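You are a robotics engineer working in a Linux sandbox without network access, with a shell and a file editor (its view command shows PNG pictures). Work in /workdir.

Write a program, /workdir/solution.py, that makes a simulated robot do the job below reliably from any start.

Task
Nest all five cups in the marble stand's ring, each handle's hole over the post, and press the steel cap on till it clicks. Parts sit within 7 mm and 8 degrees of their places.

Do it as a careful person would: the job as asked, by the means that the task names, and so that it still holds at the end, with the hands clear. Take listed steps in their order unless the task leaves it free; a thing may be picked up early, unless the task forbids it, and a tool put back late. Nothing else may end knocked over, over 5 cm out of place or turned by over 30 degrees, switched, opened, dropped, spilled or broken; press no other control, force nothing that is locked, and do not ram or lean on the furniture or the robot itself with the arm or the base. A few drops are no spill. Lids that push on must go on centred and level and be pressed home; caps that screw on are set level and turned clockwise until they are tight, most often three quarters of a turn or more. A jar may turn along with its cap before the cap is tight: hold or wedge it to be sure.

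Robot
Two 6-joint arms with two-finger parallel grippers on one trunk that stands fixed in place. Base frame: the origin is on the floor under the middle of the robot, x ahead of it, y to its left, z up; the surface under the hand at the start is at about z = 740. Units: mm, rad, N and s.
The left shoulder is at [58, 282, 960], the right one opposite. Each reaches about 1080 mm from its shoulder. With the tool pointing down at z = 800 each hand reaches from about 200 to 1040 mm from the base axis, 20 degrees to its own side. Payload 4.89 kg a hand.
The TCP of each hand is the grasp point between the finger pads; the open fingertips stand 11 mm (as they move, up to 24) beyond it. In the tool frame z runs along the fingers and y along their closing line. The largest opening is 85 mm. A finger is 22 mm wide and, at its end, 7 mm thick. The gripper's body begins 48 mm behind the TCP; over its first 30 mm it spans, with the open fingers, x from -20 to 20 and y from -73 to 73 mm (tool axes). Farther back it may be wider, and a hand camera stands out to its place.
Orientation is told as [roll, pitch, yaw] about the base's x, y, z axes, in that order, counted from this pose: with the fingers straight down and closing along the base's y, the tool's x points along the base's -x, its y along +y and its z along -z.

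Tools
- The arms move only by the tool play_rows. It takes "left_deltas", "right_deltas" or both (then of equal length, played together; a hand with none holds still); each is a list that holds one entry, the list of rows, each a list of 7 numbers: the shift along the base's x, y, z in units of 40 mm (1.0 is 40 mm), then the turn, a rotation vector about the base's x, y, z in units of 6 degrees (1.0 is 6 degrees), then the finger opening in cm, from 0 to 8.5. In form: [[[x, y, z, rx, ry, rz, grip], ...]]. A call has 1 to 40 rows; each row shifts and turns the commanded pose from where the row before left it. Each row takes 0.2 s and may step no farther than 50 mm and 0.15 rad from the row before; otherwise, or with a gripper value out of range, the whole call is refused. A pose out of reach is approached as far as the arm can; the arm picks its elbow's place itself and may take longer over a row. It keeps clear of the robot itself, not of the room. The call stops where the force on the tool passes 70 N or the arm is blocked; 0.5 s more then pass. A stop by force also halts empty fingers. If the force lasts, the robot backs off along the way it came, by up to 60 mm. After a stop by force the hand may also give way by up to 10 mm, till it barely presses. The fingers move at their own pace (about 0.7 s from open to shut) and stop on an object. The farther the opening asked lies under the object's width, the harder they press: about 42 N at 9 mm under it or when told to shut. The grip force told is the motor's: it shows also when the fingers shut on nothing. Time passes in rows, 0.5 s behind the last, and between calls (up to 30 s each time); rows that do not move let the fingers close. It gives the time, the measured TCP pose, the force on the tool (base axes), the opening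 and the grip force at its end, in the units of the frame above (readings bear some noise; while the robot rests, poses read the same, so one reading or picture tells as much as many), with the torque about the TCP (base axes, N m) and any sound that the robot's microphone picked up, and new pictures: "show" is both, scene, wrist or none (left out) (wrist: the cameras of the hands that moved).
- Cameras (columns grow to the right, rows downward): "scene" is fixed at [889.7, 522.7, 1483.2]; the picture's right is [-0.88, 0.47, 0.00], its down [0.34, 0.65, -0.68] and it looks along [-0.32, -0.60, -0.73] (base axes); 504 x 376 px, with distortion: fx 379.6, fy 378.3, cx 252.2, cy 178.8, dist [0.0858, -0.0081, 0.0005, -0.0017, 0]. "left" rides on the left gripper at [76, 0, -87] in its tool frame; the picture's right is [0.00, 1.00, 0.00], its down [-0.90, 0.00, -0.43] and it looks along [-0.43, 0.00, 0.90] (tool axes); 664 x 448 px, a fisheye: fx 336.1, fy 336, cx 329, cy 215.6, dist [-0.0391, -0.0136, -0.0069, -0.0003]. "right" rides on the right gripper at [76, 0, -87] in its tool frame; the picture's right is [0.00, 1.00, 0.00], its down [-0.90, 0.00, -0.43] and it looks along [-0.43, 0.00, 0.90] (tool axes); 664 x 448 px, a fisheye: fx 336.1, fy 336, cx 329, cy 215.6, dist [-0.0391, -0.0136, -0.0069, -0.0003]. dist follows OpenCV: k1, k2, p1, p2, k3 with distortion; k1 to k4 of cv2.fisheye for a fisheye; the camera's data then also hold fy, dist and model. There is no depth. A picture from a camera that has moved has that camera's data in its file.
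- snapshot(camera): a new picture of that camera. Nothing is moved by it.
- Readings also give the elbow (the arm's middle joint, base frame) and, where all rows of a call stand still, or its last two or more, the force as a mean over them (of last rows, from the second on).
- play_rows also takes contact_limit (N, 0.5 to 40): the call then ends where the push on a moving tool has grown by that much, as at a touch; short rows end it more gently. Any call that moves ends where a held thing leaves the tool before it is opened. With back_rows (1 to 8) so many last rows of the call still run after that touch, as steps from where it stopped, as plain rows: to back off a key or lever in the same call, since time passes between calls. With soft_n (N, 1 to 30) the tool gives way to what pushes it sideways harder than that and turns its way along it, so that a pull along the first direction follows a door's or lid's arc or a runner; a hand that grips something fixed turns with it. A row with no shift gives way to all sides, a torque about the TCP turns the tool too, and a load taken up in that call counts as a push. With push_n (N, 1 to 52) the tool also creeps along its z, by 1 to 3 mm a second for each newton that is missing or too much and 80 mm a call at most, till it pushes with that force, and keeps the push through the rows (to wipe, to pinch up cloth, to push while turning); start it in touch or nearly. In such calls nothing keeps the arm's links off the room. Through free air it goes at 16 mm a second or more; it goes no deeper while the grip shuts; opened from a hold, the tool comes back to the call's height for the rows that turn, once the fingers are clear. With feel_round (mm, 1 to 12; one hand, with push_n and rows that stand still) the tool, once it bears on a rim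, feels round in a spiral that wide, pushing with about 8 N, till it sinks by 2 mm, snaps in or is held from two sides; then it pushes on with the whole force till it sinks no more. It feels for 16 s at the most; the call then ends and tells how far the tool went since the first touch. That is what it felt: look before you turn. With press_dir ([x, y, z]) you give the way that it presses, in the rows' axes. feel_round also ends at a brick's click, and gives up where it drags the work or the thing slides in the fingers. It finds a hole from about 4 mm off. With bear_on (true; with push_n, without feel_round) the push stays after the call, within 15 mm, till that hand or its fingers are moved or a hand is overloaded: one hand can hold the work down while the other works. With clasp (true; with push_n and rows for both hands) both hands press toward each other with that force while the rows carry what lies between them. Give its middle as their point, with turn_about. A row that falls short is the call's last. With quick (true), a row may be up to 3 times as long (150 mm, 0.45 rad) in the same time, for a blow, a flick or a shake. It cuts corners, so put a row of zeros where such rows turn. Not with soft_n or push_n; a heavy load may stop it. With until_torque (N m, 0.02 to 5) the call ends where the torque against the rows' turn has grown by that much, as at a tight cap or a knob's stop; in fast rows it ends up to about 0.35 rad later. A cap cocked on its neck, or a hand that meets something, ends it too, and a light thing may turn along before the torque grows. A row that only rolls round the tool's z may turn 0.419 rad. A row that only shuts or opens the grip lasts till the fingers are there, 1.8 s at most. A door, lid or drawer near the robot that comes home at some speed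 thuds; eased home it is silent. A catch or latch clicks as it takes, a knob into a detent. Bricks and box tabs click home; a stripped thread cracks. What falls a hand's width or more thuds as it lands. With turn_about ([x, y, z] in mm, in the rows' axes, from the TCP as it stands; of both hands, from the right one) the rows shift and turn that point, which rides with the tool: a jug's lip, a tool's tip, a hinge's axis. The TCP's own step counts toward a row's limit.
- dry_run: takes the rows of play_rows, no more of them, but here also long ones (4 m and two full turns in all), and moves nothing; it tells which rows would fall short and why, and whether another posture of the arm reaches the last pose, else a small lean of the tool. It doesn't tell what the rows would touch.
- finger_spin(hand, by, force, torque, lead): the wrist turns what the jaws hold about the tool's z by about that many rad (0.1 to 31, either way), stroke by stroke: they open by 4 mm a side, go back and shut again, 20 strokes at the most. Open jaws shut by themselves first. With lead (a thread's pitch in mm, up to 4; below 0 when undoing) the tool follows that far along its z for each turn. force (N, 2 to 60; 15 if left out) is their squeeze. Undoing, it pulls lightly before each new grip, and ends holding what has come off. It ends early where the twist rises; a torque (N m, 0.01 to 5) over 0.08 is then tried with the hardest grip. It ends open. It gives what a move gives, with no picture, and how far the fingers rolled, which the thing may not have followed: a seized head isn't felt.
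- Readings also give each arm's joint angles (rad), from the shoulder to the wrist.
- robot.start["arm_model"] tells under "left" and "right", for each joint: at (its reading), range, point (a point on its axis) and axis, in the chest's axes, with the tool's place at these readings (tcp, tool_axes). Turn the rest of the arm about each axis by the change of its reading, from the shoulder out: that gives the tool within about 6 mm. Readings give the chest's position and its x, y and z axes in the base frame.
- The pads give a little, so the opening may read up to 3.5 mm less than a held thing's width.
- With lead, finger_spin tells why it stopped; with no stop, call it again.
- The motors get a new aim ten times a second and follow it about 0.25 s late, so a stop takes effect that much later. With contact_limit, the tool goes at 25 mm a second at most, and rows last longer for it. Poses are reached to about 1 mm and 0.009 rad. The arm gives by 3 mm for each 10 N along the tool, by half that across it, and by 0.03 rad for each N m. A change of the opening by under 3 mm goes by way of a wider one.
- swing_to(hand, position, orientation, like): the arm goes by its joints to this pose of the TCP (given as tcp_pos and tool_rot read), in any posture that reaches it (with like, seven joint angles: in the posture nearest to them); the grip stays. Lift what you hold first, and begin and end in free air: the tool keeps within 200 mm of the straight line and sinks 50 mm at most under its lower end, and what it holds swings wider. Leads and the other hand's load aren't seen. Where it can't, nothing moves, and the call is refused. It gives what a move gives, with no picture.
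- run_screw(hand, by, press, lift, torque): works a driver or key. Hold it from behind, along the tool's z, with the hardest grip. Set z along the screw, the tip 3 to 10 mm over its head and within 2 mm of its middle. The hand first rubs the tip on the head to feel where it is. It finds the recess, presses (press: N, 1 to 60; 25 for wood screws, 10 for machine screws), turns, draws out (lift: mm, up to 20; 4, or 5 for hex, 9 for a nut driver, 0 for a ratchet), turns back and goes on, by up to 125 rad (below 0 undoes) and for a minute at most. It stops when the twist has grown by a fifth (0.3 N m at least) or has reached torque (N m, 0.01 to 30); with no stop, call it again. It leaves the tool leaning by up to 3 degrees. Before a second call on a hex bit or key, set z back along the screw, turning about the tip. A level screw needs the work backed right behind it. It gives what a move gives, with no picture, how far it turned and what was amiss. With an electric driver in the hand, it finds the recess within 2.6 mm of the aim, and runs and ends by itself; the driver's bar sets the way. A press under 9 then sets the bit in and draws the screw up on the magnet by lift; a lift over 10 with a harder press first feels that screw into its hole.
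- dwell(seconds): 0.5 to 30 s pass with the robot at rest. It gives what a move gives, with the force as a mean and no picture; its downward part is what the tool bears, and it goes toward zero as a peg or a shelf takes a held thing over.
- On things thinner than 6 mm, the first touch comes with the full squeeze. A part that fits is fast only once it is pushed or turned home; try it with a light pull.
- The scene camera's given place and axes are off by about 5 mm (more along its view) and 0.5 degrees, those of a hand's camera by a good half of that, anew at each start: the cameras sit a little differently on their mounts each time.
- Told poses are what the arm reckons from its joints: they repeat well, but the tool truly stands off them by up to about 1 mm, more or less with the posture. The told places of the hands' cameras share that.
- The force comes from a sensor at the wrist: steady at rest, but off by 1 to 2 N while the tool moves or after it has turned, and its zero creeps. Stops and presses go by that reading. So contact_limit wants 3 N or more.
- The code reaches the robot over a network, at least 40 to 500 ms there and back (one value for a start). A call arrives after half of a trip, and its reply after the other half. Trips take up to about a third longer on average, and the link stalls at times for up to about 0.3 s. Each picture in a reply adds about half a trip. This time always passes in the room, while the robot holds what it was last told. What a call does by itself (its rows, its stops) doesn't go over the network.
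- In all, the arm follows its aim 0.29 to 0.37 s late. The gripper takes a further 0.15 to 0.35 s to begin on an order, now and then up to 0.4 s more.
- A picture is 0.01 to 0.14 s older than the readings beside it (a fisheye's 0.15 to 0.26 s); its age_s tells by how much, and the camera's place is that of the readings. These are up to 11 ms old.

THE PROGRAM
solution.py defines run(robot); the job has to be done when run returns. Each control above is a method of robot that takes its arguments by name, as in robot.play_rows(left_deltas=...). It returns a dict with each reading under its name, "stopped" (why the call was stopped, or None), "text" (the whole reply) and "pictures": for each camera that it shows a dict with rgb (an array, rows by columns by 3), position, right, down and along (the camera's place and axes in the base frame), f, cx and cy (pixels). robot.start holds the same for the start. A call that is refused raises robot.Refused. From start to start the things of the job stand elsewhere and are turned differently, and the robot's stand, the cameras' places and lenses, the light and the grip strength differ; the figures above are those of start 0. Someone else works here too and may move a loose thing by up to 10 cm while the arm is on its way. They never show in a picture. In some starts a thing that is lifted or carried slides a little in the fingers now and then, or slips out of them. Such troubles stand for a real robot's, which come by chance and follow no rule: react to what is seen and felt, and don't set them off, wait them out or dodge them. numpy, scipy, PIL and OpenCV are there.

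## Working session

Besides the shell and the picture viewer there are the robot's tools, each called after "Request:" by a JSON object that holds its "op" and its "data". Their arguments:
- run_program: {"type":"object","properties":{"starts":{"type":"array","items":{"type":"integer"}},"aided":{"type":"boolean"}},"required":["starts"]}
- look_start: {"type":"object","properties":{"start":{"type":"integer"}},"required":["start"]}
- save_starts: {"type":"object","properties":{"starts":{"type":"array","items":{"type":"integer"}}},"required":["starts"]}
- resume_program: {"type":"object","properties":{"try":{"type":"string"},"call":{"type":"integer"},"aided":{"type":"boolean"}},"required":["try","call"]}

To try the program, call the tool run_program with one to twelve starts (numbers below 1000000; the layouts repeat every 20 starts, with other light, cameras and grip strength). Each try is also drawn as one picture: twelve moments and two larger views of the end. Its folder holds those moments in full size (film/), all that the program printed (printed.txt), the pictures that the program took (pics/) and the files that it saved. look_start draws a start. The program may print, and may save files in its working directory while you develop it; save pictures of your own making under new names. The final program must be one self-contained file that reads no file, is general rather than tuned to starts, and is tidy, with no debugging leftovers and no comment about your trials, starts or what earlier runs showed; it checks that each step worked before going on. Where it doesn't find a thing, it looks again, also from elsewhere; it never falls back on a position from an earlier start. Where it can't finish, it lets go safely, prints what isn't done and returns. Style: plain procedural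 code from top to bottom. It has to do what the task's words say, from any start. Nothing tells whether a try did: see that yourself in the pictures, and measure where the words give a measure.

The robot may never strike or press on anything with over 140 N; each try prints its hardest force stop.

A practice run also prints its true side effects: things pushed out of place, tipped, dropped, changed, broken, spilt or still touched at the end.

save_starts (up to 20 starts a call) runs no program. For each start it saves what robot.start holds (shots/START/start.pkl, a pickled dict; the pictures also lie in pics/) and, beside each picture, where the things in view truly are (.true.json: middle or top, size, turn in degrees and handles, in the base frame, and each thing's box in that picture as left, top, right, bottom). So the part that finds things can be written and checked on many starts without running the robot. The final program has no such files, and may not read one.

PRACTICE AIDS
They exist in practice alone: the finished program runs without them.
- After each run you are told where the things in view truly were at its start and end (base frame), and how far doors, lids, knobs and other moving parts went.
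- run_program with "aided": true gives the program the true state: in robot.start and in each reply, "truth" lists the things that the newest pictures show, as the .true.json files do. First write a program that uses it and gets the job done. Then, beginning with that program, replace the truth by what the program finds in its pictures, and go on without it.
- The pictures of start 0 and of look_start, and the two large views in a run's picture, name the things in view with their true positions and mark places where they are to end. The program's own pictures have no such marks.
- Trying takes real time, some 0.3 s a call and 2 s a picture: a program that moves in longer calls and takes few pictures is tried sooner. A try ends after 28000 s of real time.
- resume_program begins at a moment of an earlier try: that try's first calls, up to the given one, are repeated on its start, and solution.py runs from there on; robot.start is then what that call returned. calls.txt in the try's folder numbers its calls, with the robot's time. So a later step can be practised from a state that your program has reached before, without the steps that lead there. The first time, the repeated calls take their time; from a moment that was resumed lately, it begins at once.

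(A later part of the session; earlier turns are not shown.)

```bash
cd /workdir && cut -c1-200 runs/015_start73/log.txt | grep -v "^\[[0-9]* [0-9.]*\] call" | head -250
```

```text
[4 t12] SURVEY
[24 t55] sight stand 1 [628.1, 65.6, 758.4] h18.7 t0.1 ERR [-0.4, -1.4, -0.1] truth h19.0 t0 6s
[24 t55] sight cap 1 [474.2, 65.2, 763.2] h0.0 t0.4 ERR [-0.8, -0.7, -0.8] truth h-69.0 t0 16s
[24 t55] sight black 1 [827.8, -182.6, 790.1] h167.9 t0.8 ERR [-0.6, -0.1, -1.1] truth h168.0 t0 2s
[24 t55] sight blue 1 [829.6, 112.0, 786.0] h-83.3 t0.5 ERR [-1.0, -0.9, -0.0] truth h-83.0 t0 3s
[24 t55] sight purple 2 [902.9, 332.5, 788.6] h-38.0 t6.9 ERR [-0.1, -1.9, -1.1] truth h-38.0 t6 2s
[24 t55] sight pink 1 [561.9, -123.8, 789.6] h-98.9 t0.1 ERR [-0.7, -1.2, -1.4] truth h-99.0 t0 3s
[24 t55] sight white 3 [567.9, 279.8, 788.4] h-179.4 t8.7 ERR [-0.1, -1.4, 0.8] truth h-179.0 t9 13s
[32 t108] match stand [6, 7] 0.61 [628.4, 65.8, 759.2] h18.9 t0.1 ERR [-0.0, -1.2, 0.7] truth h19.0 t0 0s
[32 t108]  follow stand [6, 7] True [0.63, 0.64] [628.4, 65.8, 759.2] h18.8 t0.1 ERR [-0.0, -1.2, 0.7] truth h19.0 t0
[40 t134] match black [8, 9] 0.63 [828.5, -182.2, 790.6] h168.2 t0.2 ERR [-0.2, -0.1, -0.5] truth h168.0 t0 0s
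[40 t134]  misfit black [260.5 318.6 -14.2]
[40 t134] PLAN black right size 14.0 seats True cost 1.1 lean 0/0 target [628.5, 65.8, 805.2] h18.8 t0.1 0.3s
[44 t147]  follow black [8, 9, 10] True [0.76, 0.69] [828.4, -182.1, 790.8] h168.3 t0.4 ERR [-0.3, -0.1, -0.3] truth h168.0 t0
[46 t152]  follow black [8, 9, 10, 11] True [0.7, 0.68] [828.4, -182.0, 790.8] h168.3 t0.4 ERR [-0.3, 0.0, -0.2] truth h168.0 t0
[49 t157] NEST
[51 t158]    call right [748.4, -98.1, 868.7] F [0.5, -0.4, 0.0] w 0.0 {} ['stopped in row 11 (right hand): the held thing left the tool; the comm']
[51 t161] PRINT black: it slipped out of the fingers
[57 t174] match black [12, 13] 0.70 [798.4, -160.4, 790.7] h144.9 t0.4 ERR [-0.1, 0.1, -0.4] truth h145.0 t0 2s
[57 t174]  misfit black [205.4 282.9 -14.1]
[57 t174] PLAN black right size 14.0 seats True cost 0.6 lean 0/0 target [628.5, 65.8, 805.2] h18.8 t0.1 0.2s
[60 t186]  follow black [12, 13, 14] True [0.8, 0.75] [798.3, -160.5, 790.9] h145.0 t0.3 ERR [-0.3, -0.0, -0.2] truth h145.0 t0
[62 t190]  follow black [12, 13, 14, 15] True [0.71, 0.71] [798.3, -160.4, 791.0] h145.1 t0.2 ERR [-0.3, 0.1, -0.1] truth h145.0 t0
[65 t196] NEST
[67 t197]    call right [741.1, -55.2, 871.1] F [0.6, -1.2, 0.6] w 0.0 {} ['stopped in row 14 (right hand): the held thing left the tool; the comm']
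[67 t200] PRINT black: it slipped out of the fingers
[73 t214] match black [16, 17] 0.70 [761.8, -124.2, 790.7] h110.1 t0.5 ERR [-0.7, -0.5, -0.4] truth h110.0 t0 2s
[73 t214]  misfit black [139.  232.1 -14.2]
[73 t214] PLAN black left size 14.0 seats True cost 0.5 lean 1/0 target [628.5, 65.8, 805.2] h18.8 t0.1 0.2s
[78 t234]  follow black [16, 17, 18] True [0.78, 0.73] [761.7, -124.4, 790.9] h110.1 t0.6 ERR [-0.8, -0.7, -0.2] truth h110.0 t0
[80 t239]  follow black [16, 17, 18, 19] True [0.7, 0.72] [761.7, -124.5, 790.9] h110.1 t0.3 ERR [-0.9, -0.9, -0.2] truth h110.0 t0
[83 t244] NEST
[86 t252]  hold 20 [0.72, 0.72, 0.72, 0.72] inhand [60.6, 0.1, 14.8] [0.2, -0.0, 0.1] ERR [-0.5, -1.4, -0.0] truth h19.0 t0 rel [85.1, -125.8, 60.0]
[86 t252]  follow stand [20] True [0.66, 0.68] [628.5, 65.4, 758.5] h18.6 t0.1 ERR [0.1, -1.6, -0.1] truth h19.0 t0
[88 t255]  hold 21 [0.63, 0.63, 0.63, 0.62] inhand [60.6, 0.0, 14.8] [0.1, 0.1, 0.1] ERR [-0.0, -1.5, -0.6] truth h19.0 t0 rel [85.2, 0.4, 59.9]
[92 t261]  hold 22 [0.56, 0.57, 0.57, 0.37] inhand [60.5, 0.0, 14.8] [0.1, 0.1, 0.1] ERR [-0.7, -1.2, -0.5] truth h19.0 t0 rel [85.8, 0.1, 38.0]
[94 t262]    call left [686.3, 84.5, 819.0] F [-0.3, 0.5, 0.5] w 14.1 {'contact_limit': 4} ['stopped in row 20 (left hand): the force on the tool changed by as muc']
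[95 t268]  hold 23 [0.44, 0.21, 0.22, 0.23] inhand [60.6, 0.1, 14.7] [0.4, 0.1, 0.2] ERR [-0.1, -0.8, 0.2] truth h19.0 t0 rel [86.1, -0.2, -0.1]
[95 t268]  misfit black [ 0.3  0.6 -0.1]
[103 t285] match black [24, 25] 0.66 [628.7, 65.1, 803.6] h18.8 t0.3 ERR [-0.2, -0.7, -0.3] truth h19.0 t0 0s
[103 t285]  follow stand [24, 25] True [0.48, 0.48] [628.2, 65.6, 758.9] h18.6 t0.2 ERR [-0.2, -1.4, 0.4] truth h19.0 t0
[103 t285]  misfit black [ 0.5  0.8 -0.7]
[109 t300] match blue [26, 27] 0.67 [830.1, 111.6, 785.8] h-83.4 t0.2 ERR [-0.6, -1.2, -0.2] truth h-83.0 t0 0s
[109 t300]  misfit blue [146.4 207.  -22.7]
[109 t300] PLAN blue left size 14.0 seats True cost 0.1 lean 8/7 target [628.3, 65.8, 808.9] h18.6 t0.2 0.3s
[112 t307]  follow blue [26, 27, 28] True [0.81, 0.74] [830.1, 111.6, 785.8] h-83.4 t0.1 ERR [-0.7, -1.2, -0.2] truth h-83.0 t0
[114 t312]  follow blue [26, 27, 28, 29] True [0.72, 0.72] [830.0, 111.7, 785.7] h-83.4 t0.4 ERR [-0.9, -1.2, -0.2] truth h-83.0 t0
[117 t317] NEST
[120 t326]  hold 30 [0.72, 0.71, 0.47, 0.72] inhand [59.2, -0.1, 7.2] [-0.2, 7.2, -0.0] ERR [-0.6, -1.0, -0.1] truth h19.0 t1 rel [85.3, -125.3, 59.9]
[120 t326]  follow stand [30] True [0.47, 0.58] [628.6, 65.7, 758.8] h18.7 t0.2 ERR [0.3, -1.3, 0.2] truth h19.0 t0
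[122 t329]  hold 31 [0.74, 0.74, 0.4, 0.74] inhand [59.2, -0.1, 7.2] [-0.2, 7.2, -0.1] ERR [-0.3, -1.2, -0.3] truth h19.0 t1 rel [85.0, 0.4, 59.0]
[126 t335]  hold 32 [0.74, 0.74, 0.48, 0.74] inhand [59.2, -0.1, 7.1] [-0.1, 7.2, -0.0] ERR [0.0, -1.7, -0.3] truth h19.0 t1 rel [85.4, -0.0, 33.7]
[128 t336]    call left [683.8, 84.2, 828.4] F [0.1, 0.1, -0.3] w 14.1 {'contact_limit': 4} ['stopped in row 17 (left hand): the force on the tool changed by as muc']
[129 t341]  hold 33 [0.49, 0.16, 0.19, 0.17] inhand [59.2, -0.1, 7.1] [-0.1, 7.1, -0.0] ERR [-0.5, -1.5, -1.0] truth h19.0 t1 rel [85.9, -0.1, 5.5]
[129 t341]  misfit blue [0.1 0.5 5.5]
[137 t359] match blue [34, 35] 0.66 [629.4, 65.4, 807.8] h18.8 t0.3 ERR [0.1, -1.6, -0.1] truth h19.0 t0 0s
[137 t359]  follow stand [34, 35] True [0.61, 0.57] [628.2, 65.4, 759.0] h18.5 t0.3 ERR [-0.2, -1.6, 0.4] truth h19.0 t0
[137 t359]  misfit blue [ 1.1  1.2 -0.7]
[143 t376] match purple [36, 37] 0.63 [902.7, 333.1, 788.5] h-38.3 t5.4 ERR [0.2, -1.4, -0.7] truth h-38.0 t6 0s
[143 t376]  misfit purple [320.7 383.3 -23.2]
[143 t376] PLAN purple left size 14.0 seats True cost 0.6 lean 19/22 target [628.2, 65.6, 813.0] h18.5 t0.3 0.3s
[146 t382]  follow purple [36, 37, 38] True [0.71, 0.67] [902.7, 333.0, 788.8] h-38.3 t5.2 ERR [0.2, -1.5, -0.4] truth h-38.0 t6
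[148 t387]  follow purple [36, 37, 38, 39] True [0.64, 0.67] [902.7, 333.0, 788.9] h-38.3 t5.3 ERR [0.2, -1.5, -0.3] truth h-38.0 t6
[151 t392] NEST
[154 t398]  hold 40 [0.68, 0.68, 0.3, 0.3] inhand [56.2, 0.0, -4.1] [0.3, 19.6, -0.1] ERR [0.3, -1.4, -0.2] truth h18.0 t3 rel [85.4, 124.7, 61.5]
[154 t398]  follow stand [40] True [0.33, 0.48] [629.2, 65.4, 758.3] h18.7 t0.2 ERR [0.7, -1.5, -0.2] truth h19.0 t0
[156 t402]  hold 41 [0.61, 0.61, 0.61, 0.29] inhand [56.3, 0.0, -4.3] [0.3, 19.7, -0.0] ERR [-0.6, -1.7, 0.6] truth h19.0 t0 rel [86.0, -0.3, 60.2]
[159 t407]  hold 42 [0.61, 0.61, 0.22, 0.4] inhand [56.3, 0.0, -4.3] [0.3, 19.8, -0.0] ERR [-0.8, -1.5, 0.2] truth h19.0 t0 rel [84.9, 0.3, 28.7]
[161 t408]    call left [681.1, 83.0, 833.2] F [-0.4, -0.6, 0.5] w 14.1 {'contact_limit': 4} ['stopped in row 16 (left hand): the force on the tool changed by as muc']
[162 t413] PRINT purple: it does not lie in the fingers as it should
[162 t413] SET_DOWN
[165 t421] PRINT purple: the arm did not get there
[165 t421] SET_DOWN
[169 t425]    call left [422.3, -23.3, 848.6] F [2.4, 4.0, 0.3] w 14.1 {'contact_limit': 4} ['stopped in row 3 (left hand): the force on the tool changed by as much']
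[177 t444] match purple [44, 45] 0.57 [424.8, -70.8, 832.6] h92.1 t22.6 ERR [-0.0, -0.7, 0.1] truth h92.0 t22 19s
[183 t459] match purple [46, 47] 0.52 [424.3, -70.6, 833.1] h92.2 t21.8 ERR [-0.8, -0.6, 0.5] truth h92.0 t22 3s
[183 t459]  misfit purple [300.  246.1  30.5]
[183 t459] PLAN purple left size 14.0 seats True cost 0.4 lean 21/8 target [629.2, 65.6, 812.3] h18.7 t0.2 0.4s
[187 t476]  follow purple [46, 47, 48] True [0.74, 0.62] [424.3, -70.6, 833.1] h92.2 t22.2 ERR [-0.7, -0.5, 0.5] truth h92.0 t22
[189 t482]  follow purple [46, 47, 48, 49] True [0.69, 0.62] [424.3, -70.7, 833.2] h92.1 t22.6 ERR [-0.5, -0.6, 0.7] truth h92.0 t22
[192 t488] NEST
[195 t496]  hold 50 [0.79, 0.79, 0.79, 0.79] inhand [60.2, 0.1, 21.7] [0.0, -6.8, 0.1] ERR [0.5, -1.0, 0.6] truth h19.0 t1 rel [85.4, 124.9, 59.2]
[195 t496]  follow stand [50] False 0.07 [629.2, 65.4, 758.3] h18.7 t0.2 ERR [193.7, 121.5, -0.2] truth h36.0 t0
[195 t496] PRINT purple: the stand is no longer where it was
[195 t496] SET_DOWN
[199 t505]    call left [740.2, -58.1, 806.4] F [0.6, -0.2, -0.8] w 14.1 {'contact_limit': 4} ['stopped in row 16 (left hand): the force on the tool changed by as muc']
[207 t530] match stand [51, 52] 0.15 [504.3, -39.3, 758.1] h-39.1 t0.3 ERR [64.0, -9.8, -0.3] truth h36.0 t0 2s
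[207 t530] SURVEY
[227 t580] sight stand 3 [443.2, -61.3, 758.1] h35.5 t0.5 ERR [4.2, 2.2, -0.6] truth h36.0 t0 6s
[233 t628] match stand [59, 60] 0.54 [439.4, -64.2, 758.8] h35.9 t0.3 ERR [0.2, -0.6, 0.2] truth h36.0 t0 0s
[233 t628]  follow stand [59, 60] True [0.5, 0.58] [439.5, -64.3, 759.1] h35.9 t0.3 ERR [0.3, -0.7, 0.4] truth h36.0 t0
[239 t645] match purple [61, 62] 0.69 [739.9, -119.1, 791.0] h89.8 t0.6 ERR [-0.8, -0.7, -0.0] truth h90.0 t0 0s
[239 t645]  misfit purple [231.9 305.3 -21. ]
[239 t645] PLAN purple right size 14.0 seats True cost 0.0 lean 1/0 target [439.7, -64.0, 813.1] h35.9 t0.3 0.3s
[242 t656]  follow purple [61, 62, 63] True [0.79, 0.72] [739.9, -119.1, 791.2] h89.8 t0.3 ERR [-0.8, -0.7, 0.0] truth h90.0 t0
[244 t661]  follow purple [61, 62, 63, 64] True [0.77, 0.73] [740.0, -119.0, 791.4] h89.8 t0.3 ERR [-0.9, -0.7, 0.2] truth h90.0 t0
[247 t668] NEST
[250 t674]  hold 65 [0.7, 0.7, 0.7, 0.46] inhand [60.4, 0.1, 14.7] [0.1, 0.1, 0.1] ERR [-0.3, -0.6, -0.0] truth h36.0 t0 rel [85.6, -125.8, 60.4]
[250 t674]  follow stand [65] True [0.59, 0.61] [439.0, -64.5, 758.4] h35.7 t0.4 ERR [-0.1, -1.0, -0.3] truth h36.0 t0
[252 t678]  hold 66 [0.73, 0.73, 0.73, 0.49] inhand [60.4, 0.1, 14.6] [-0.1, 0.2, 0.1] ERR [-0.5, -0.9, 0.4] truth h36.0 t0 rel [85.3, -0.3, 61.2]
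[254 t680]    call right [488.1, -28.5, 886.6] F [0.0, 0.8, -0.5] w 14.1 {'contact_limit': 4} ['stopped in row 3 (right hand): the force on the tool changed by as muc']
[255 t684]  hold 67 [0.76, 0.76, 0.76, 0.48] inhand [60.3, 0.0, 11.1] [-0.8, 3.1, 0.1] ERR [-0.2, -0.3, 0.4] truth h36.0 t3 rel [85.7, 0.2, 59.3]
[255 t684]  misfit purple [ 0.2  0.5 63.7]
[258 t688]  hold 68 [0.71, 0.71, 0.47, 0.45] inhand [60.3, -0.0, 11.0] [-0.9, 3.1, 0.1] ERR [-0.1, -0.8, 0.3] truth h36.0 t1 rel [85.6, -0.2, 60.4]
[263 t694]    call right [487.9, -29.3, 885.9] F [0.0, -0.2, -0.2] w 14.1 {'contact_limit': 4} ['stopped in row 3 (right hand): the force on the tool changed by as muc']
[264 t697]  hold 69 [0.73, 0.73, 0.47, 0.46] inhand [60.2, -0.0, 10.5] [-0.9, 3.5, 0.1] ERR [-0.9, -1.0, 0.2] truth h36.0 t0 rel [85.8, -0.6, 59.9]
[264 t697]  misfit purple [ 0.6  0.4 60. ]
[267 t701]  hold 70 [0.72, 0.72, 0.49, 0.72] inhand [60.2, 0.0, 10.5] [-0.7, 3.5, 0.1] ERR [-0.6, -0.3, 0.3] truth h36.0 t0 rel [86.5, 0.4, 59.9]
[269 t703]    call right [488.4, -28.3, 885.5] F [-0.1, -0.1, -0.2] w 14.1 {'contact_limit': 4} ['stopped in row 2 (right hand): the force on the tool changed by as muc']
[270 t705]  hold 71 [0.73, 0.73, 0.48, 0.73] inhand [60.1, -0.0, 9.2] [-1.0, 4.6, 0.1] ERR [-0.6, -0.4, 0.5] truth h36.0 t1 rel [86.8, 0.1, 59.1]
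[270 t705]  misfit purple [ 1.   1.1 61. ]
[273 t710]  hold 72 [0.72, 0.72, 0.72, 0.51] inhand [60.1, -0.0, 9.2] [-0.9, 4.7, 0.1] ERR [-1.2, -1.1, -0.1] truth h36.0 t0 rel [83.9, -0.7, 59.9]
[277 t716]   settle off [-0.7  0.7 -0.1]
[278 t716]    call right [485.1, -29.9, 883.3] F [0.6, 0.1, -0.5] w 14.1 {'contact_limit': 4} ['stopped in row 3 (right hand): the force on the tool changed by as muc']
[279 t719]  hold 73 [0.73, 0.73, 0.47, 0.73] inhand [60.1, -0.0, 9.1] [-0.9, 4.7, 0.1] ERR [-0.5, -0.5, 0.8] truth h36.0 t0 rel [84.1, 0.0, 57.5]
[279 t719]  misfit purple [ 1.7  1.7 57.6]
[282 t723]  hold 74 [0.73, 0.73, 0.48, 0.45] inhand [60.1, -0.0, 9.1] [-1.0, 4.7, 0.1] ERR [-0.9, -0.9, -0.0] truth h36.0 t0 rel [85.5, 1.4, 59.9]
[287 t729]    call right [486.6, -28.1, 885.4] F [-0.1, -0.2, -0.2] w 14.1 {'contact_limit': 4} ['stopped in row 2 (right hand): the force on the tool changed by as muc']
[288 t732]  hold 75 [0.71, 0.71, 0.48, 0.42] inhand [60.1, -0.0, 8.7] [-1.0, 5.0, 0.1] ERR [-0.7, -0.7, 0.9] truth h36.0 t0 rel [85.9, 1.0, 59.6]
[288 t732]  misfit purple [ 1.   1.1 59.7]
[291 t736]  hold 76 [0.7, 0.7, 0.7, 0.51] inhand [60.1, 0.0, 8.7] [-0.7, 5.0, 0.2] ERR [-1.0, -0.4, 0.7] truth h36.0 t0 rel [84.9, -1.0, 60.3]
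[295 t742]   settle off [-0.5  0.2 -0.2]
[296 t742]    call right [487.3, -30.6, 885.3] F [-0.1, -0.6, -0.2] w 14.1 {'contact_limit': 4} ['stopped in row 2 (right hand): the force on the tool changed by as muc']
[297 t745]  hold 77 [0.71, 0.71, 0.47, 0.72] inhand [60.1, 0.0, 8.6] [-0.7, 5.1, 0.1] ERR [-1.0, -0.2, 0.5] truth h36.0 t1 rel [84.8, -1.0, 59.6]
[297 t745]  misfit purple [ 1.4  1.9 59.6]
[298 t747] PRINT purple: it does not go in
[298 t747] SET_DOWN
[302 t757]    call right [740.6, -159.5, 801.9] F [0.4, -0.1, 0.0] w 14.1 {'contact_limit': 4} ['stopped in row 17 (right hand): the force on the tool changed by as mu']
[310 t781] match purple [78, 79] 0.72 [746.7, -96.9, 790.5] h-95.4 t0.5 ERR [-0.0, -0.3, -0.6] truth h-96.0 t0 0s
[310 t781]  misfit purple [284.8 309.3 -21.2]
[310 t781] PLAN purple right size 14.0 seats True cost 0.0 lean 0/0 target [439.2, -64.2, 812.4] h35.7 t0.4 0.3s
[313 t792]  follow purple [78, 79, 80] True [0.81, 0.73] [746.5, -96.9, 790.8] h-95.4 t0.3 ERR [-0.3, -0.2, -0.3] truth h-96.0 t0
[315 t797]  follow purple [78, 79, 80, 81] True [0.77, 0.71] [746.6, -96.8, 791.2] h-95.4 t0.3 ERR [-0.4, -0.1, 0.0] truth h-96.0 t0
[318 t803] NEST
[321 t814]  hold 82 [0.67, 0.67, 0.67, 0.45] inhand [60.2, 0.0, 16.9] [-0.1, -1.9, 0.1] ERR [-0.7, -0.8, 0.6] truth h35.0 t2 rel [85.6, -125.5, 59.7]
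[321 t814]  follow stand [82] True [0.62, 0.64] [439.0, -64.4, 758.4] h35.7 t0.5 ERR [-0.1, -0.9, -0.4] truth h36.0 t0
[323 t818]  hold 83 [0.73, 0.73, 0.73, 0.61] inhand [60.1, 0.0, 16.8] [-0.0, -1.8, 0.1] ERR [-0.8, -0.1, 0.5] truth h36.0 t0 rel [84.8, 0.1, 60.3]
[328 t824]    call right [488.3, -29.0, 884.7] F [0.1, 0.2, -0.4] w 14.1 {'contact_limit': 4} ['stopped in row 3 (right hand): the force on the tool changed by as muc']
[329 t827]  hold 84 [0.74, 0.74, 0.74, 0.58] inhand [60.1, 0.0, 16.7] [0.1, -1.7, 0.1] ERR [-0.7, -0.9, 0.2] truth h36.0 t0 rel [85.0, 0.1, 57.9]
[329 t827]  misfit purple [ 0.8  0.8 58.2]
[332 t831]  hold 85 [0.73, 0.73, 0.73, 0.73] inhand [60.1, -0.0, 16.7] [-0.1, -1.7, 0.1] ERR [-0.8, -1.1, -0.0] truth h36.0 t0 rel [85.5, -0.6, 59.9]
[334 t833]    call right [488.2, -28.8, 858.8] F [0.0, -0.3, 0.3] w 14.1 {'contact_limit': 4} ['stopped in row 8 (right hand): the force on the tool changed by as muc']
[335 t837]  hold 86 [0.66, 0.66, 0.66, 0.63] inhand [60.2, 0.0, 16.3] [0.0, -1.6, 0.0] ERR [-0.8, -0.1, 0.5] truth h36.0 t0 rel [85.0, -0.2, 32.2]
[335 t837]  misfit purple [ 0.8  0.8 32.5]
[338 t841]  hold 87 [0.71, 0.71, 0.51, 0.71] inhand [60.1, -0.0, 16.6] [-0.0, -1.7, 0.1] ERR [-0.7, -0.9, 0.6] truth h36.0 t0 rel [86.6, -0.9, 59.5]
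[343 t848]    call right [488.9, -28.3, 858.9] F [-0.2, -0.9, 0.4] w 14.1 {'contact_limit': 4} ['stopped in row 8 (right hand): the force on the tool changed by as muc']
[344 t852]  hold 88 [0.65, 0.65, 0.53, 0.53] inhand [60.3, 0.1, 16.3] [0.2, -1.7, 0.1] ERR [-0.7, -0.8, 0.4] truth h36.0 t1 rel [85.9, -0.3, 32.6]
[344 t852]  misfit purple [ 0.3  0.2 32.6]
[347 t856]  hold 89 [0.64, 0.64, 0.64, 0.65] inhand [60.2, 0.0, 16.5] [0.0, -1.7, 0.0] ERR [-0.6, -0.8, 0.6] truth h36.0 t0 rel [83.7, 0.1, 60.3]
[351 t862]   settle off [ 0.  -0.8  0.3]
[352 t862]    call right [487.6, -28.8, 858.2] F [-0.2, -0.1, 0.5] w 14.1 {'contact_limit': 4} ['stopped in row 8 (right hand): the force on the tool changed by as muc']
[353 t867]  hold 90 [0.66, 0.66, 0.66, 0.54] inhand [60.2, 0.1, 16.2] [0.5, -1.6, 0.1] ERR [-0.1, -0.1, 0.9] truth h36.0 t1 rel [84.6, 0.2, 31.9]
[353 t867]  misfit purple [ 1.2  1.2 31.9]
[356 t871]  hold 91 [0.67, 0.67, 0.68, 0.42] inhand [60.3, 0.1, 16.4] [0.2, -1.8, 0.1] ERR [-0.2, -1.2, 1.2] truth h36.0 t0 rel [84.9, 1.2, 60.1]
[358 t873]    call right [488.9, -27.4, 858.7] F [-0.4, -0.3, 0.7] w 14.1 {'contact_limit': 4} ['stopped in row 8 (right hand): the force on the tool changed by as muc']
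[359 t877]  hold 92 [0.66, 0.66, 0.67, 0.55] inhand [60.2, 0.0, 16.6] [0.3, -1.8, 0.1] ERR [0.0, -0.7, 0.2] truth h36.0 t0 rel [86.4, 0.7, 32.1]
[359 t877]  misfit purple [ 0.9  0.8 32.2]
[362 t882]  hold 93 [0.66, 0.66, 0.66, 0.48] inhand [60.3, 0.0, 16.5] [0.0, -1.8, 0.0] ERR [-0.0, -0.2, 0.5] truth h36.0 t0 rel [85.3, -0.8, 60.4]
[365 t885]    call right [488.9, -29.9, 858.7] F [-1.1, 0.5, 0.7] w 14.1 {'contact_limit': 4} ['stopped in row 8 (right hand): the force on the tool changed by as muc']
[366 t889]  hold 94 [0.7, 0.7, 0.7, 0.52] inhand [60.2, 0.0, 16.6] [-0.1, -1.7, 0.1] ERR [-0.8, -0.5, 0.2] truth h36.0 t0 rel [84.9, -1.5, 32.1]
[366 t889]  misfit purple [ 1.7  2.2 32.1]
[367 t891] PRINT purple: it does not go in
[367 t891] SET_DOWN
[371 t901]    call right [688.0, -69.5, 806.6] F [-0.6, 0.3, 0.7] w 14.1 {'contact_limit': 4} ['stopped in row 16 (right hand): the force on the tool changed by as mu']
[379 t925] match purple [95, 96] 0.62 [740.1, -100.0, 790.5] h149.9 t0.2 ERR [-1.1, -0.1, -0.5] truth h150.0 t0 0s
[379 t925]  misfit purple [162.8 303.1 -20.8]
[379 t925] PLAN purple right size 14.0 seats True cost 0.0 lean 0/1 target [439.2, -64.0, 812.4] h35.7 t0.5 0.3s
[382 t935]  follow purple [95, 96, 97] True [0.7, 0.65] [740.1, -99.8, 790.6] h150.0 t0.2 ERR [-1.2, -0.2, -0.4] truth h150.0 t0
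[384 t941]  follow purple [95, 96, 97, 98] True [0.67, 0.61] [740.2, -99.7, 790.8] h150.0 t0.8 ERR [-1.1, -0.2, -0.3] truth h150.0 t0
[387 t947] NEST
[390 t956]  hold 99 [0.71, 0.71, 0.71, 0.4] inhand [60.7, 0.0, 14.0] [0.7, 0.3, 0.1] ERR [-0.8, -0.2, 0.2] truth h36.0 t1 rel [85.4, -125.6, 61.2]
[390 t956]  follow stand [99] True [0.26, 0.42] [439.2, -64.3, 758.4] h36.0 t0.6 ERR [0.0, -0.6, -0.3] truth h36.0 t0
[392 t960]  hold 100 [0.72, 0.72, 0.46, 0.72] inhand [60.8, 0.0, 13.8] [0.5, 0.4, 0.1] ERR [-1.1, -0.4, 0.7] truth h36.0 t0 rel [85.3, -0.4, 60.6]
[395 t966]  hold 101 [0.68, 0.69, 0.54, 0.48] inhand [60.7, -0.0, 14.0] [0.5, 0.4, 0.0] ERR [-0.4, -0.3, 0.4] truth h36.0 t0 rel [85.7, -0.7, 30.0]
[398 t969]    call right [489.0, -27.5, 828.0] F [-0.4, -0.3, 0.7] w 14.1 {'contact_limit': 4} ['stopped in row 16 (right hand): the force on the tool changed by as mu']
[399 t975]  hold 102 [0.58, 0.29, 0.28, 0.32] inhand [60.7, -0.0, 13.9] [0.6, 0.3, -0.0] ERR [-0.6, -0.9, 0.9] truth h36.0 t0 rel [86.5, 0.7, 1.9]
[399 t975]  misfit purple [1.  0.7 1.9]
[407 t996] match purple [103, 104] 0.69 [440.3, -63.5, 807.4] h35.8 t1.2 ERR [-0.3, -0.7, -0.4] truth h36.0 t0 0s
[407 t996]  follow stand [103, 104] True [0.5, 0.54] [439.2, -64.4, 758.3] h35.8 t0.3 ERR [-0.1, -0.9, -0.3] truth h36.0 t0
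[407 t996]  misfit purple [ 1.2  1.2 -4. ]
[407 t996] PLAN purple right size 14.0 seats True cost 6.5 lean 1/0 target [439.2, -64.1, 812.3] h35.8 t0.3 3.0s
[410 t1010]  follow purple [103, 104, 105] True [0.66, 0.6] [440.3, -63.3, 807.5] h35.8 t0.9 ERR [-0.4, -0.6, -0.4] truth h36.0 t0
[412 t1015]  follow purple [103, 104, 105, 106] True [0.65, 0.59] [440.4, -63.2, 808.1] h35.9 t0.6 ERR [-0.3, -0.6, 0.0] truth h36.0 t0
[415 t1022] NEST
[418 t1027]  hold 107 [0.65, 0.65, 0.65, 0.39] inhand [59.8, -0.1, 14.7] [0.5, 0.3, -0.1] ERR [-1.1, -0.3, 1.0] truth h36.0 t1 rel [85.7, -124.9, 59.8]
[418 t1027]  follow stand [107] True [0.5, 0.51] [438.9, -64.1, 758.5] h35.7 t0.3 ERR [-0.3, -0.7, -0.1] truth h36.0 t0
[420 t1031]  hold 108 [0.65, 0.65, 0.65, 0.65] inhand [59.8, -0.1, 14.7] [0.4, 0.4, -0.1] ERR [-0.7, -1.1, 0.1] truth h35.0 t1 rel [85.9, -1.3, 59.9]
[424 t1038]  hold 109 [0.58, 0.58, 0.58, 0.34] inhand [59.8, -0.1, 14.8] [-0.1, 0.2, -0.2] ERR [-0.6, -0.3, 0.4] truth h36.0 t1 rel [85.6, 0.3, 30.4]
[427 t1046]  hold 110 [0.53, 0.26, 0.26, 0.26] inhand [59.8, -0.1, 14.8] [0.3, 0.2, -0.0] ERR [-0.7, -0.6, 0.4] truth h36.0 t1 rel [85.7, 0.4, -2.1]
[427 t1046]  misfit purple [ 0.4  0.2 -1.9]
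[435 t1067] match purple [111, 112] 0.66 [439.7, -63.9, 807.9] h36.3 t0.5 ERR [-0.0, -0.1, -0.1] truth h36.0 t0 0s
[435 t1067]  follow stand [111, 112] True [0.58, 0.54] [439.3, -64.3, 758.5] h35.8 t0.4 ERR [0.0, -0.7, -0.1] truth h36.0 t0
[435 t1067]  misfit purple [ 0.6  0.4 -4.2]
[435 t1067] PLAN purple right size 14.0 seats True cost 6.6 lean 8/7 target [439.3, -64.0, 812.5] h35.8 t0.4 3.0s
[438 t1080]  follow purple [111, 112, 113] True [0.67, 0.63] [439.6, -63.9, 807.9] h36.2 t0.5 ERR [-0.1, -0.1, -0.1] truth h36.0 t0
[440 t1086]  follow purple [111, 112, 113, 114] True [0.63, 0.63] [439.5, -64.0, 808.2] h36.2 t0.3 ERR [-0.2, -0.3, 0.1] truth h36.0 t0
[443 t1090]    call right [486.3, -30.4, 882.6] F [-0.4, 0.3, -0.2] w 0.0 {} ['stopped in row 5 (right hand): the held thing left the tool; the comma']
[443 t1092] PRINT purple: it slipped out of the fingers
[449 t1109] match purple [115, 116] 0.62 [440.2, -63.7, 810.0] h36.0 t3.7 ERR [-0.4, -0.1, -0.0] truth h36.0 t4 0s
[449 t1109]  follow stand [115, 116] True [0.52, 0.56] [439.3, -64.2, 758.1] h35.8 t0.3 ERR [0.0, -0.7, -0.5] truth h36.0 t0
[449 t1109]  misfit purple [0.7 1.  3.5]
[455 t1124] match pink [117, 118] 0.61 [581.6, -134.3, 790.5] h-117.9 t0.5 ERR [-0.0, -0.0, -0.4] truth h-118.0 t0 2s
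[455 t1124]  misfit pink [198.9 158.7 -26.1]
[455 t1124] PLAN pink right size 14.0 seats True cost 0.0 lean 0/0 target [439.3, -63.9, 816.1] h35.8 t0.3 0.1s
[458 t1138]  follow pink [117, 118, 119] True [0.72, 0.64] [581.4, -134.3, 790.6] h-117.8 t0.7 ERR [-0.2, -0.2, -0.2] truth h-118.0 t0
[460 t1144]  follow pink [117, 118, 119, 120] True [0.69, 0.65] [581.4, -134.4, 790.3] h-117.8 t0.5 ERR [-0.5, -0.0, -0.4] truth h-118.0 t0
[463 t1150] NEST
[466 t1162]  hold 121 [0.21, 0.73, 0.74, 0.74] inhand [58.1, 0.2, 49.9] [-0.5, -23.1, 0.1] ERR [-0.7, -0.1, -0.8] truth h36.0 t22 rel [80.7, -125.0, 59.4]
[466 t1162]  follow stand [121] True [0.34, 0.51] [439.2, -63.9, 758.2] h35.7 t0.3 ERR [-0.0, -0.5, -0.4] truth h36.0 t0
[468 t1166]  hold 122 [0.69, 0.69, 0.69, 0.69] inhand [58.1, 0.1, 50.2] [-0.1, -23.5, 0.1] ERR [-0.3, -0.2, 0.2] truth h36.0 t1 rel [85.6, 0.0, 60.5]
[471 t1172]  hold 123 [0.67, 0.67, 0.67, 0.67] inhand [58.1, 0.1, 50.0] [1.0, -23.1, 0.3] ERR [0.4, -0.4, -0.5] truth h36.0 t1 rel [85.8, 0.3, 25.9]
[475 t1178]   settle off [ 0.8  0.4 -0.4]
[477 t1183]  hold 124 [0.59, 0.59, 0.37, 0.59] inhand [58.1, 0.1, 50.0] [1.8, -21.8, 0.5] ERR [-0.3, -1.3, -1.6] truth h36.0 t1 rel [85.7, 0.4, -2.8]
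[477 t1183]  misfit pink [ 0.4  0.6 -0.8]
[485 t1203] match pink [125, 126] 0.74 [438.9, -65.0, 814.3] h36.6 t4.3 ERR [-0.1, -1.0, -0.0] truth h37.0 t4 0s
[485 t1203]  follow stand [125, 126] True [0.46, 0.5] [439.2, -64.4, 758.3] h35.6 t0.3 ERR [-0.0, -0.9, -0.3] truth h36.0 t0
[485 t1203]  misfit pink [ 1.3  0.9 -0.2]
[493 t1231] match white [127, 128] 0.64 [568.1, 280.1, 788.0] h-178.9 t8.7 ERR [-0.1, -0.6, 0.6] truth h-179.0 t9 0s
[493 t1231]  misfit white [294.  367.7 -30.3]
[493 t1231] PLAN white right size 14.0 seats True cost 1.9 lean 2/7 target [439.2, -64.0, 820.3] h35.6 t0.3 0.1s
[499 t1254]  follow white [127, 128, 129] True [0.78, 0.66] [568.2, 280.5, 788.5] h-179.0 t8.7 ERR [-0.0, -0.3, 1.1] truth h-179.0 t9
[501 t1260]  follow white [127, 128, 129, 130] True [0.71, 0.65] [568.1, 280.7, 789.1] h-179.0 t9.2 ERR [0.2, -0.3, 1.3] truth h-179.0 t9
[504 t1266] NEST
[506 t1268]    call right [453.8, 228.1, 872.1] F [-0.1, -0.7, 0.0] w 0.0 {} ['stopped in row 16 (right hand): the held thing left the tool; the comm']
[506 t1272] PRINT white: it slipped out of the fingers
[514 t1299] match white [131, 132] 0.63 [444.1, 267.6, 788.9] h137.5 t28.2 ERR [0.7, -1.5, 1.2] truth h137.0 t28 2s
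[520 t1318] match white [133, 134] 0.68 [443.7, 267.8, 788.2] h137.4 t27.9 ERR [0.3, -1.0, 0.6] truth h137.0 t28 0s
[520 t1318]  misfit white [354.9 332.  -30.3]
[520 t1318] PLAN white left size 14.0 seats True cost 0.6 lean 5/22 target [439.2, -64.0, 820.3] h35.6 t0.3 0.1s
[524 t1331]  follow white [133, 134, 135] True [0.76, 0.72] [443.7, 267.9, 788.5] h137.5 t28.1 ERR [0.4, -1.0, 0.8] truth h137.0 t28
[526 t1337]  follow white [133, 134, 135, 136] True [0.7, 0.71] [443.7, 268.0, 788.7] h137.5 t28.3 ERR [0.5, -1.1, 0.9] truth h137.0 t28
[529 t1343] NEST
[532 t1353]  hold 137 [0.58, 0.58, 0.25, 0.58] inhand [55.2, -0.1, -8.3] [0.3, 22.4, -0.1] ERR [-0.3, -0.5, 0.5] truth h36.0 t1 rel [86.2, 124.8, 59.9]
[532 t1353]  follow stand [137] True [0.32, 0.51] [439.6, -63.9, 758.1] h35.6 t0.3 ERR [0.4, -0.4, -0.5] truth h36.0 t0
[534 t1357]  hold 138 [0.49, 0.5, 0.25, 0.27] inhand [55.2, -0.1, -8.5] [0.3, 22.5, -0.1] ERR [-0.7, -0.7, 0.4] truth h36.0 t0 rel [84.4, -0.3, 60.2]
[537 t1363]  hold 139 [0.52, 0.52, 0.28, 0.52] inhand [55.3, -0.1, -8.8] [0.3, 22.6, -0.1] ERR [-1.7, -1.1, 0.4] truth h36.0 t0 rel [85.8, 0.1, 22.2]
[539 t1365]    call left [484.1, -32.2, 839.7] F [-0.3, -0.8, 1.0] w 14.1 {'contact_limit': 4} ['stopped in row 10 (left hand): the force on the tool changed by as muc']
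[540 t1370]  hold 140 [0.45, 0.24, 0.26, 0.28] inhand [55.3, -0.0, -8.7] [0.7, 22.4, -0.2] ERR [-1.2, -1.1, 0.7] truth h36.0 t1 rel [85.8, -0.3, 7.3]
[540 t1370]  misfit white [0.3 0.3 7.3]
[548 t1389] match white [141, 142] 0.59 [441.9, -67.2, 818.8] h38.4 t4.4 ERR [-1.1, -1.3, 1.0] truth h39.0 t4 4s
[548 t1389]  follow stand [141, 142] True [0.54, 0.53] [439.2, -64.6, 758.9] h35.6 t0.3 ERR [0.1, -1.2, 0.3] truth h36.0 t0
[548 t1389]  misfit white [0.5 3.8 0.7]
[557 t1417] match cap [143, 144, 145] 0.78 [474.7, 65.5, 763.3] h0.0 t0.5 ERR [-0.2, -0.5, -0.7] truth h-69.0 t0 0s
[557 t1417]  misfit cap [ 87.1  87.3 -85. ]
[557 t1417] PLAN cap left size 23.2 seats True cost 0.1 lean 0/0 target [509.3, -14.4, 848.5] h-24.4 t0.3 0.3s
[561 t1432]  follow cap [143, 144, 145, 146] True [0.33, 0.44] [474.7, 65.7, 763.1] h-49.2 t1.0 ERR [-0.2, -0.5, -0.9] truth h-69.0 t0
[563 t1437]  follow cap [143, 144, 145, 146, 147] True [0.45, 0.44] [474.9, 65.7, 763.4] h-49.2 t1.4 ERR [-0.1, -0.6, -0.6] truth h-69.0 t0
[566 t1443] PUT_CAP_ON
[569 t1449]  hold 148 [0.57, 0.48, 0.54, 0.26] inhand [0.5, 0.2, 9.2] [0.2, 1.9, 0.2] ERR [-1.5, -0.8, 0.4] truth h-41.0 t1 rel [-1.4, 0.3, 36.0]
[569 t1449]  follow stand [148] True [0.51, 0.54] [439.0, -64.8, 758.6] h35.7 t0.3 ERR [-0.3, -1.3, 0.0] truth h36.0 t0
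```

```bash
cd /workdir && sed -n 155,172p runs/015_start73/calls.txt; ls runs/015_start73/pics | sed -n 40,50p; ls runs/015_start73/film; cat dev/core.py
```

```text
155 400.7 s play_rows
156 401.7 s play_rows
157 403.2 s play_rows
158 405.6 s play_rows
159 406.6 s play_rows
160 408.1 s play_rows
161 412.0 s play_rows
162 413.0 s play_rows
163 415.0 s play_rows
164 416.2 s play_rows
165 420.8 s play_rows
166 422.0 s play_rows
167 423.2 s play_rows
168 425.4 s play_rows
169 426.6 s play_rows
170 428.9 s play_rows
171 430.5 s play_rows
172 431.7 s play_rows
092_right.png
096_right.json
096_right.png
103_left.json
103_left.png
105_left.json
105_left.png
112_left.json
112_left.png
114_left.json
114_left.png
00_0s.png
01_38s.png
02_100s.png
03_173s.png
04_251s.png
05_352s.png
06_498s.png
07_717s.png
08_935s.png
09_1150s.png
10_1351s.png
11_1526s.png
import sys,pickle,glob,json,time
for _f in sorted(glob.glob('/workdir/src/*.py')): exec(open(_f).read())
np.set_printoptions(suppress=True,precision=2,linewidth=170)
def draw(view,shape,T,scale=2,others=(),im=None,col=(0,0,255)):
    if im is None: im=cv2.resize((255*(view['lens']['rgb'][:,:,::-1]/255.)**.7).astype('uint8'),None,fx=scale,fy=scale,interpolation=cv2.INTER_CUBIC)
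    r=edge_rows(shape,T,view,others,(0,0,0),2)
    if r:
        for u in r[4]: cv2.circle(im,(int((u[0]+.5)*scale),int((u[1]+.5)*scale)),1 if scale>1 else 0,col,-1)
    return im
NAMES={'marble cup stand':'stand','steel end cap':'cap',**{c+' nesting cup':c for c in CUPS}}
def true_pose(t):
    nm=NAMES[t['name']]; a=np.radians(t['yaw']); T=pose(t['centre'],a*Z)
    if nm=='stand': T=T@pose((-28,0,0)); T[2,3]=t['foot_top_z'][0]+18
    elif nm=='cap': T[2,3]+=12
    else: T=T@pose((-(96-CUPS[nm])/2,0,23))
    return T
def load(f):
    L=pickle.load(open(f,'rb')); M={}
    for h in SIDE: M[h]=calibrate([l['pic'] for l in L if l['hand']==h and l.get('width',85)>84][:3])
    truth={}; grey={h:grey_of([l['pic'] for l in L if l['hand']==h][:3] or [L[0]['pic']]) for h in SIDE}
    for l in L:
        tool=np.eye(4); tool[:3,3]=l['pose'][0]; tool[:3,:3]=l['pose'][1]; l['tool']=tool
        l['view']=make_view(l['pic'],tool@M[l['hand']],M[l['hand']],l.get('width',85),grey[l['hand']])
        for t in l['truth'] or []:
            if t['name'] in NAMES: truth.setdefault(NAMES[t['name']],t)
    return L,truth,M
def V(l): return make_view(l['pic'],l['tool']@l['mount'],l['mount'],l['width'],l['grey'])
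def runlog(d): return pickle.load(open(glob.glob(f'/workdir/runs/{d}*/log.pkl')[0],'rb'))
def restore(D,i):
    l=D['L'][i]
    vars(now).update(place=dict(l['place']),seated=dict(l['seated']),clutter=D['clutter'],pattern=D['pattern'],wall=D['wall'],chance=np.random.default_rng(0),hand=l['hand'],mount={h:l['mount'] for h in SIDE},load=l['load'] and SimpleNamespace(**l['load']))
    SHAPES['stand']=stand_shape(bool(l['seated']))
    return l
```

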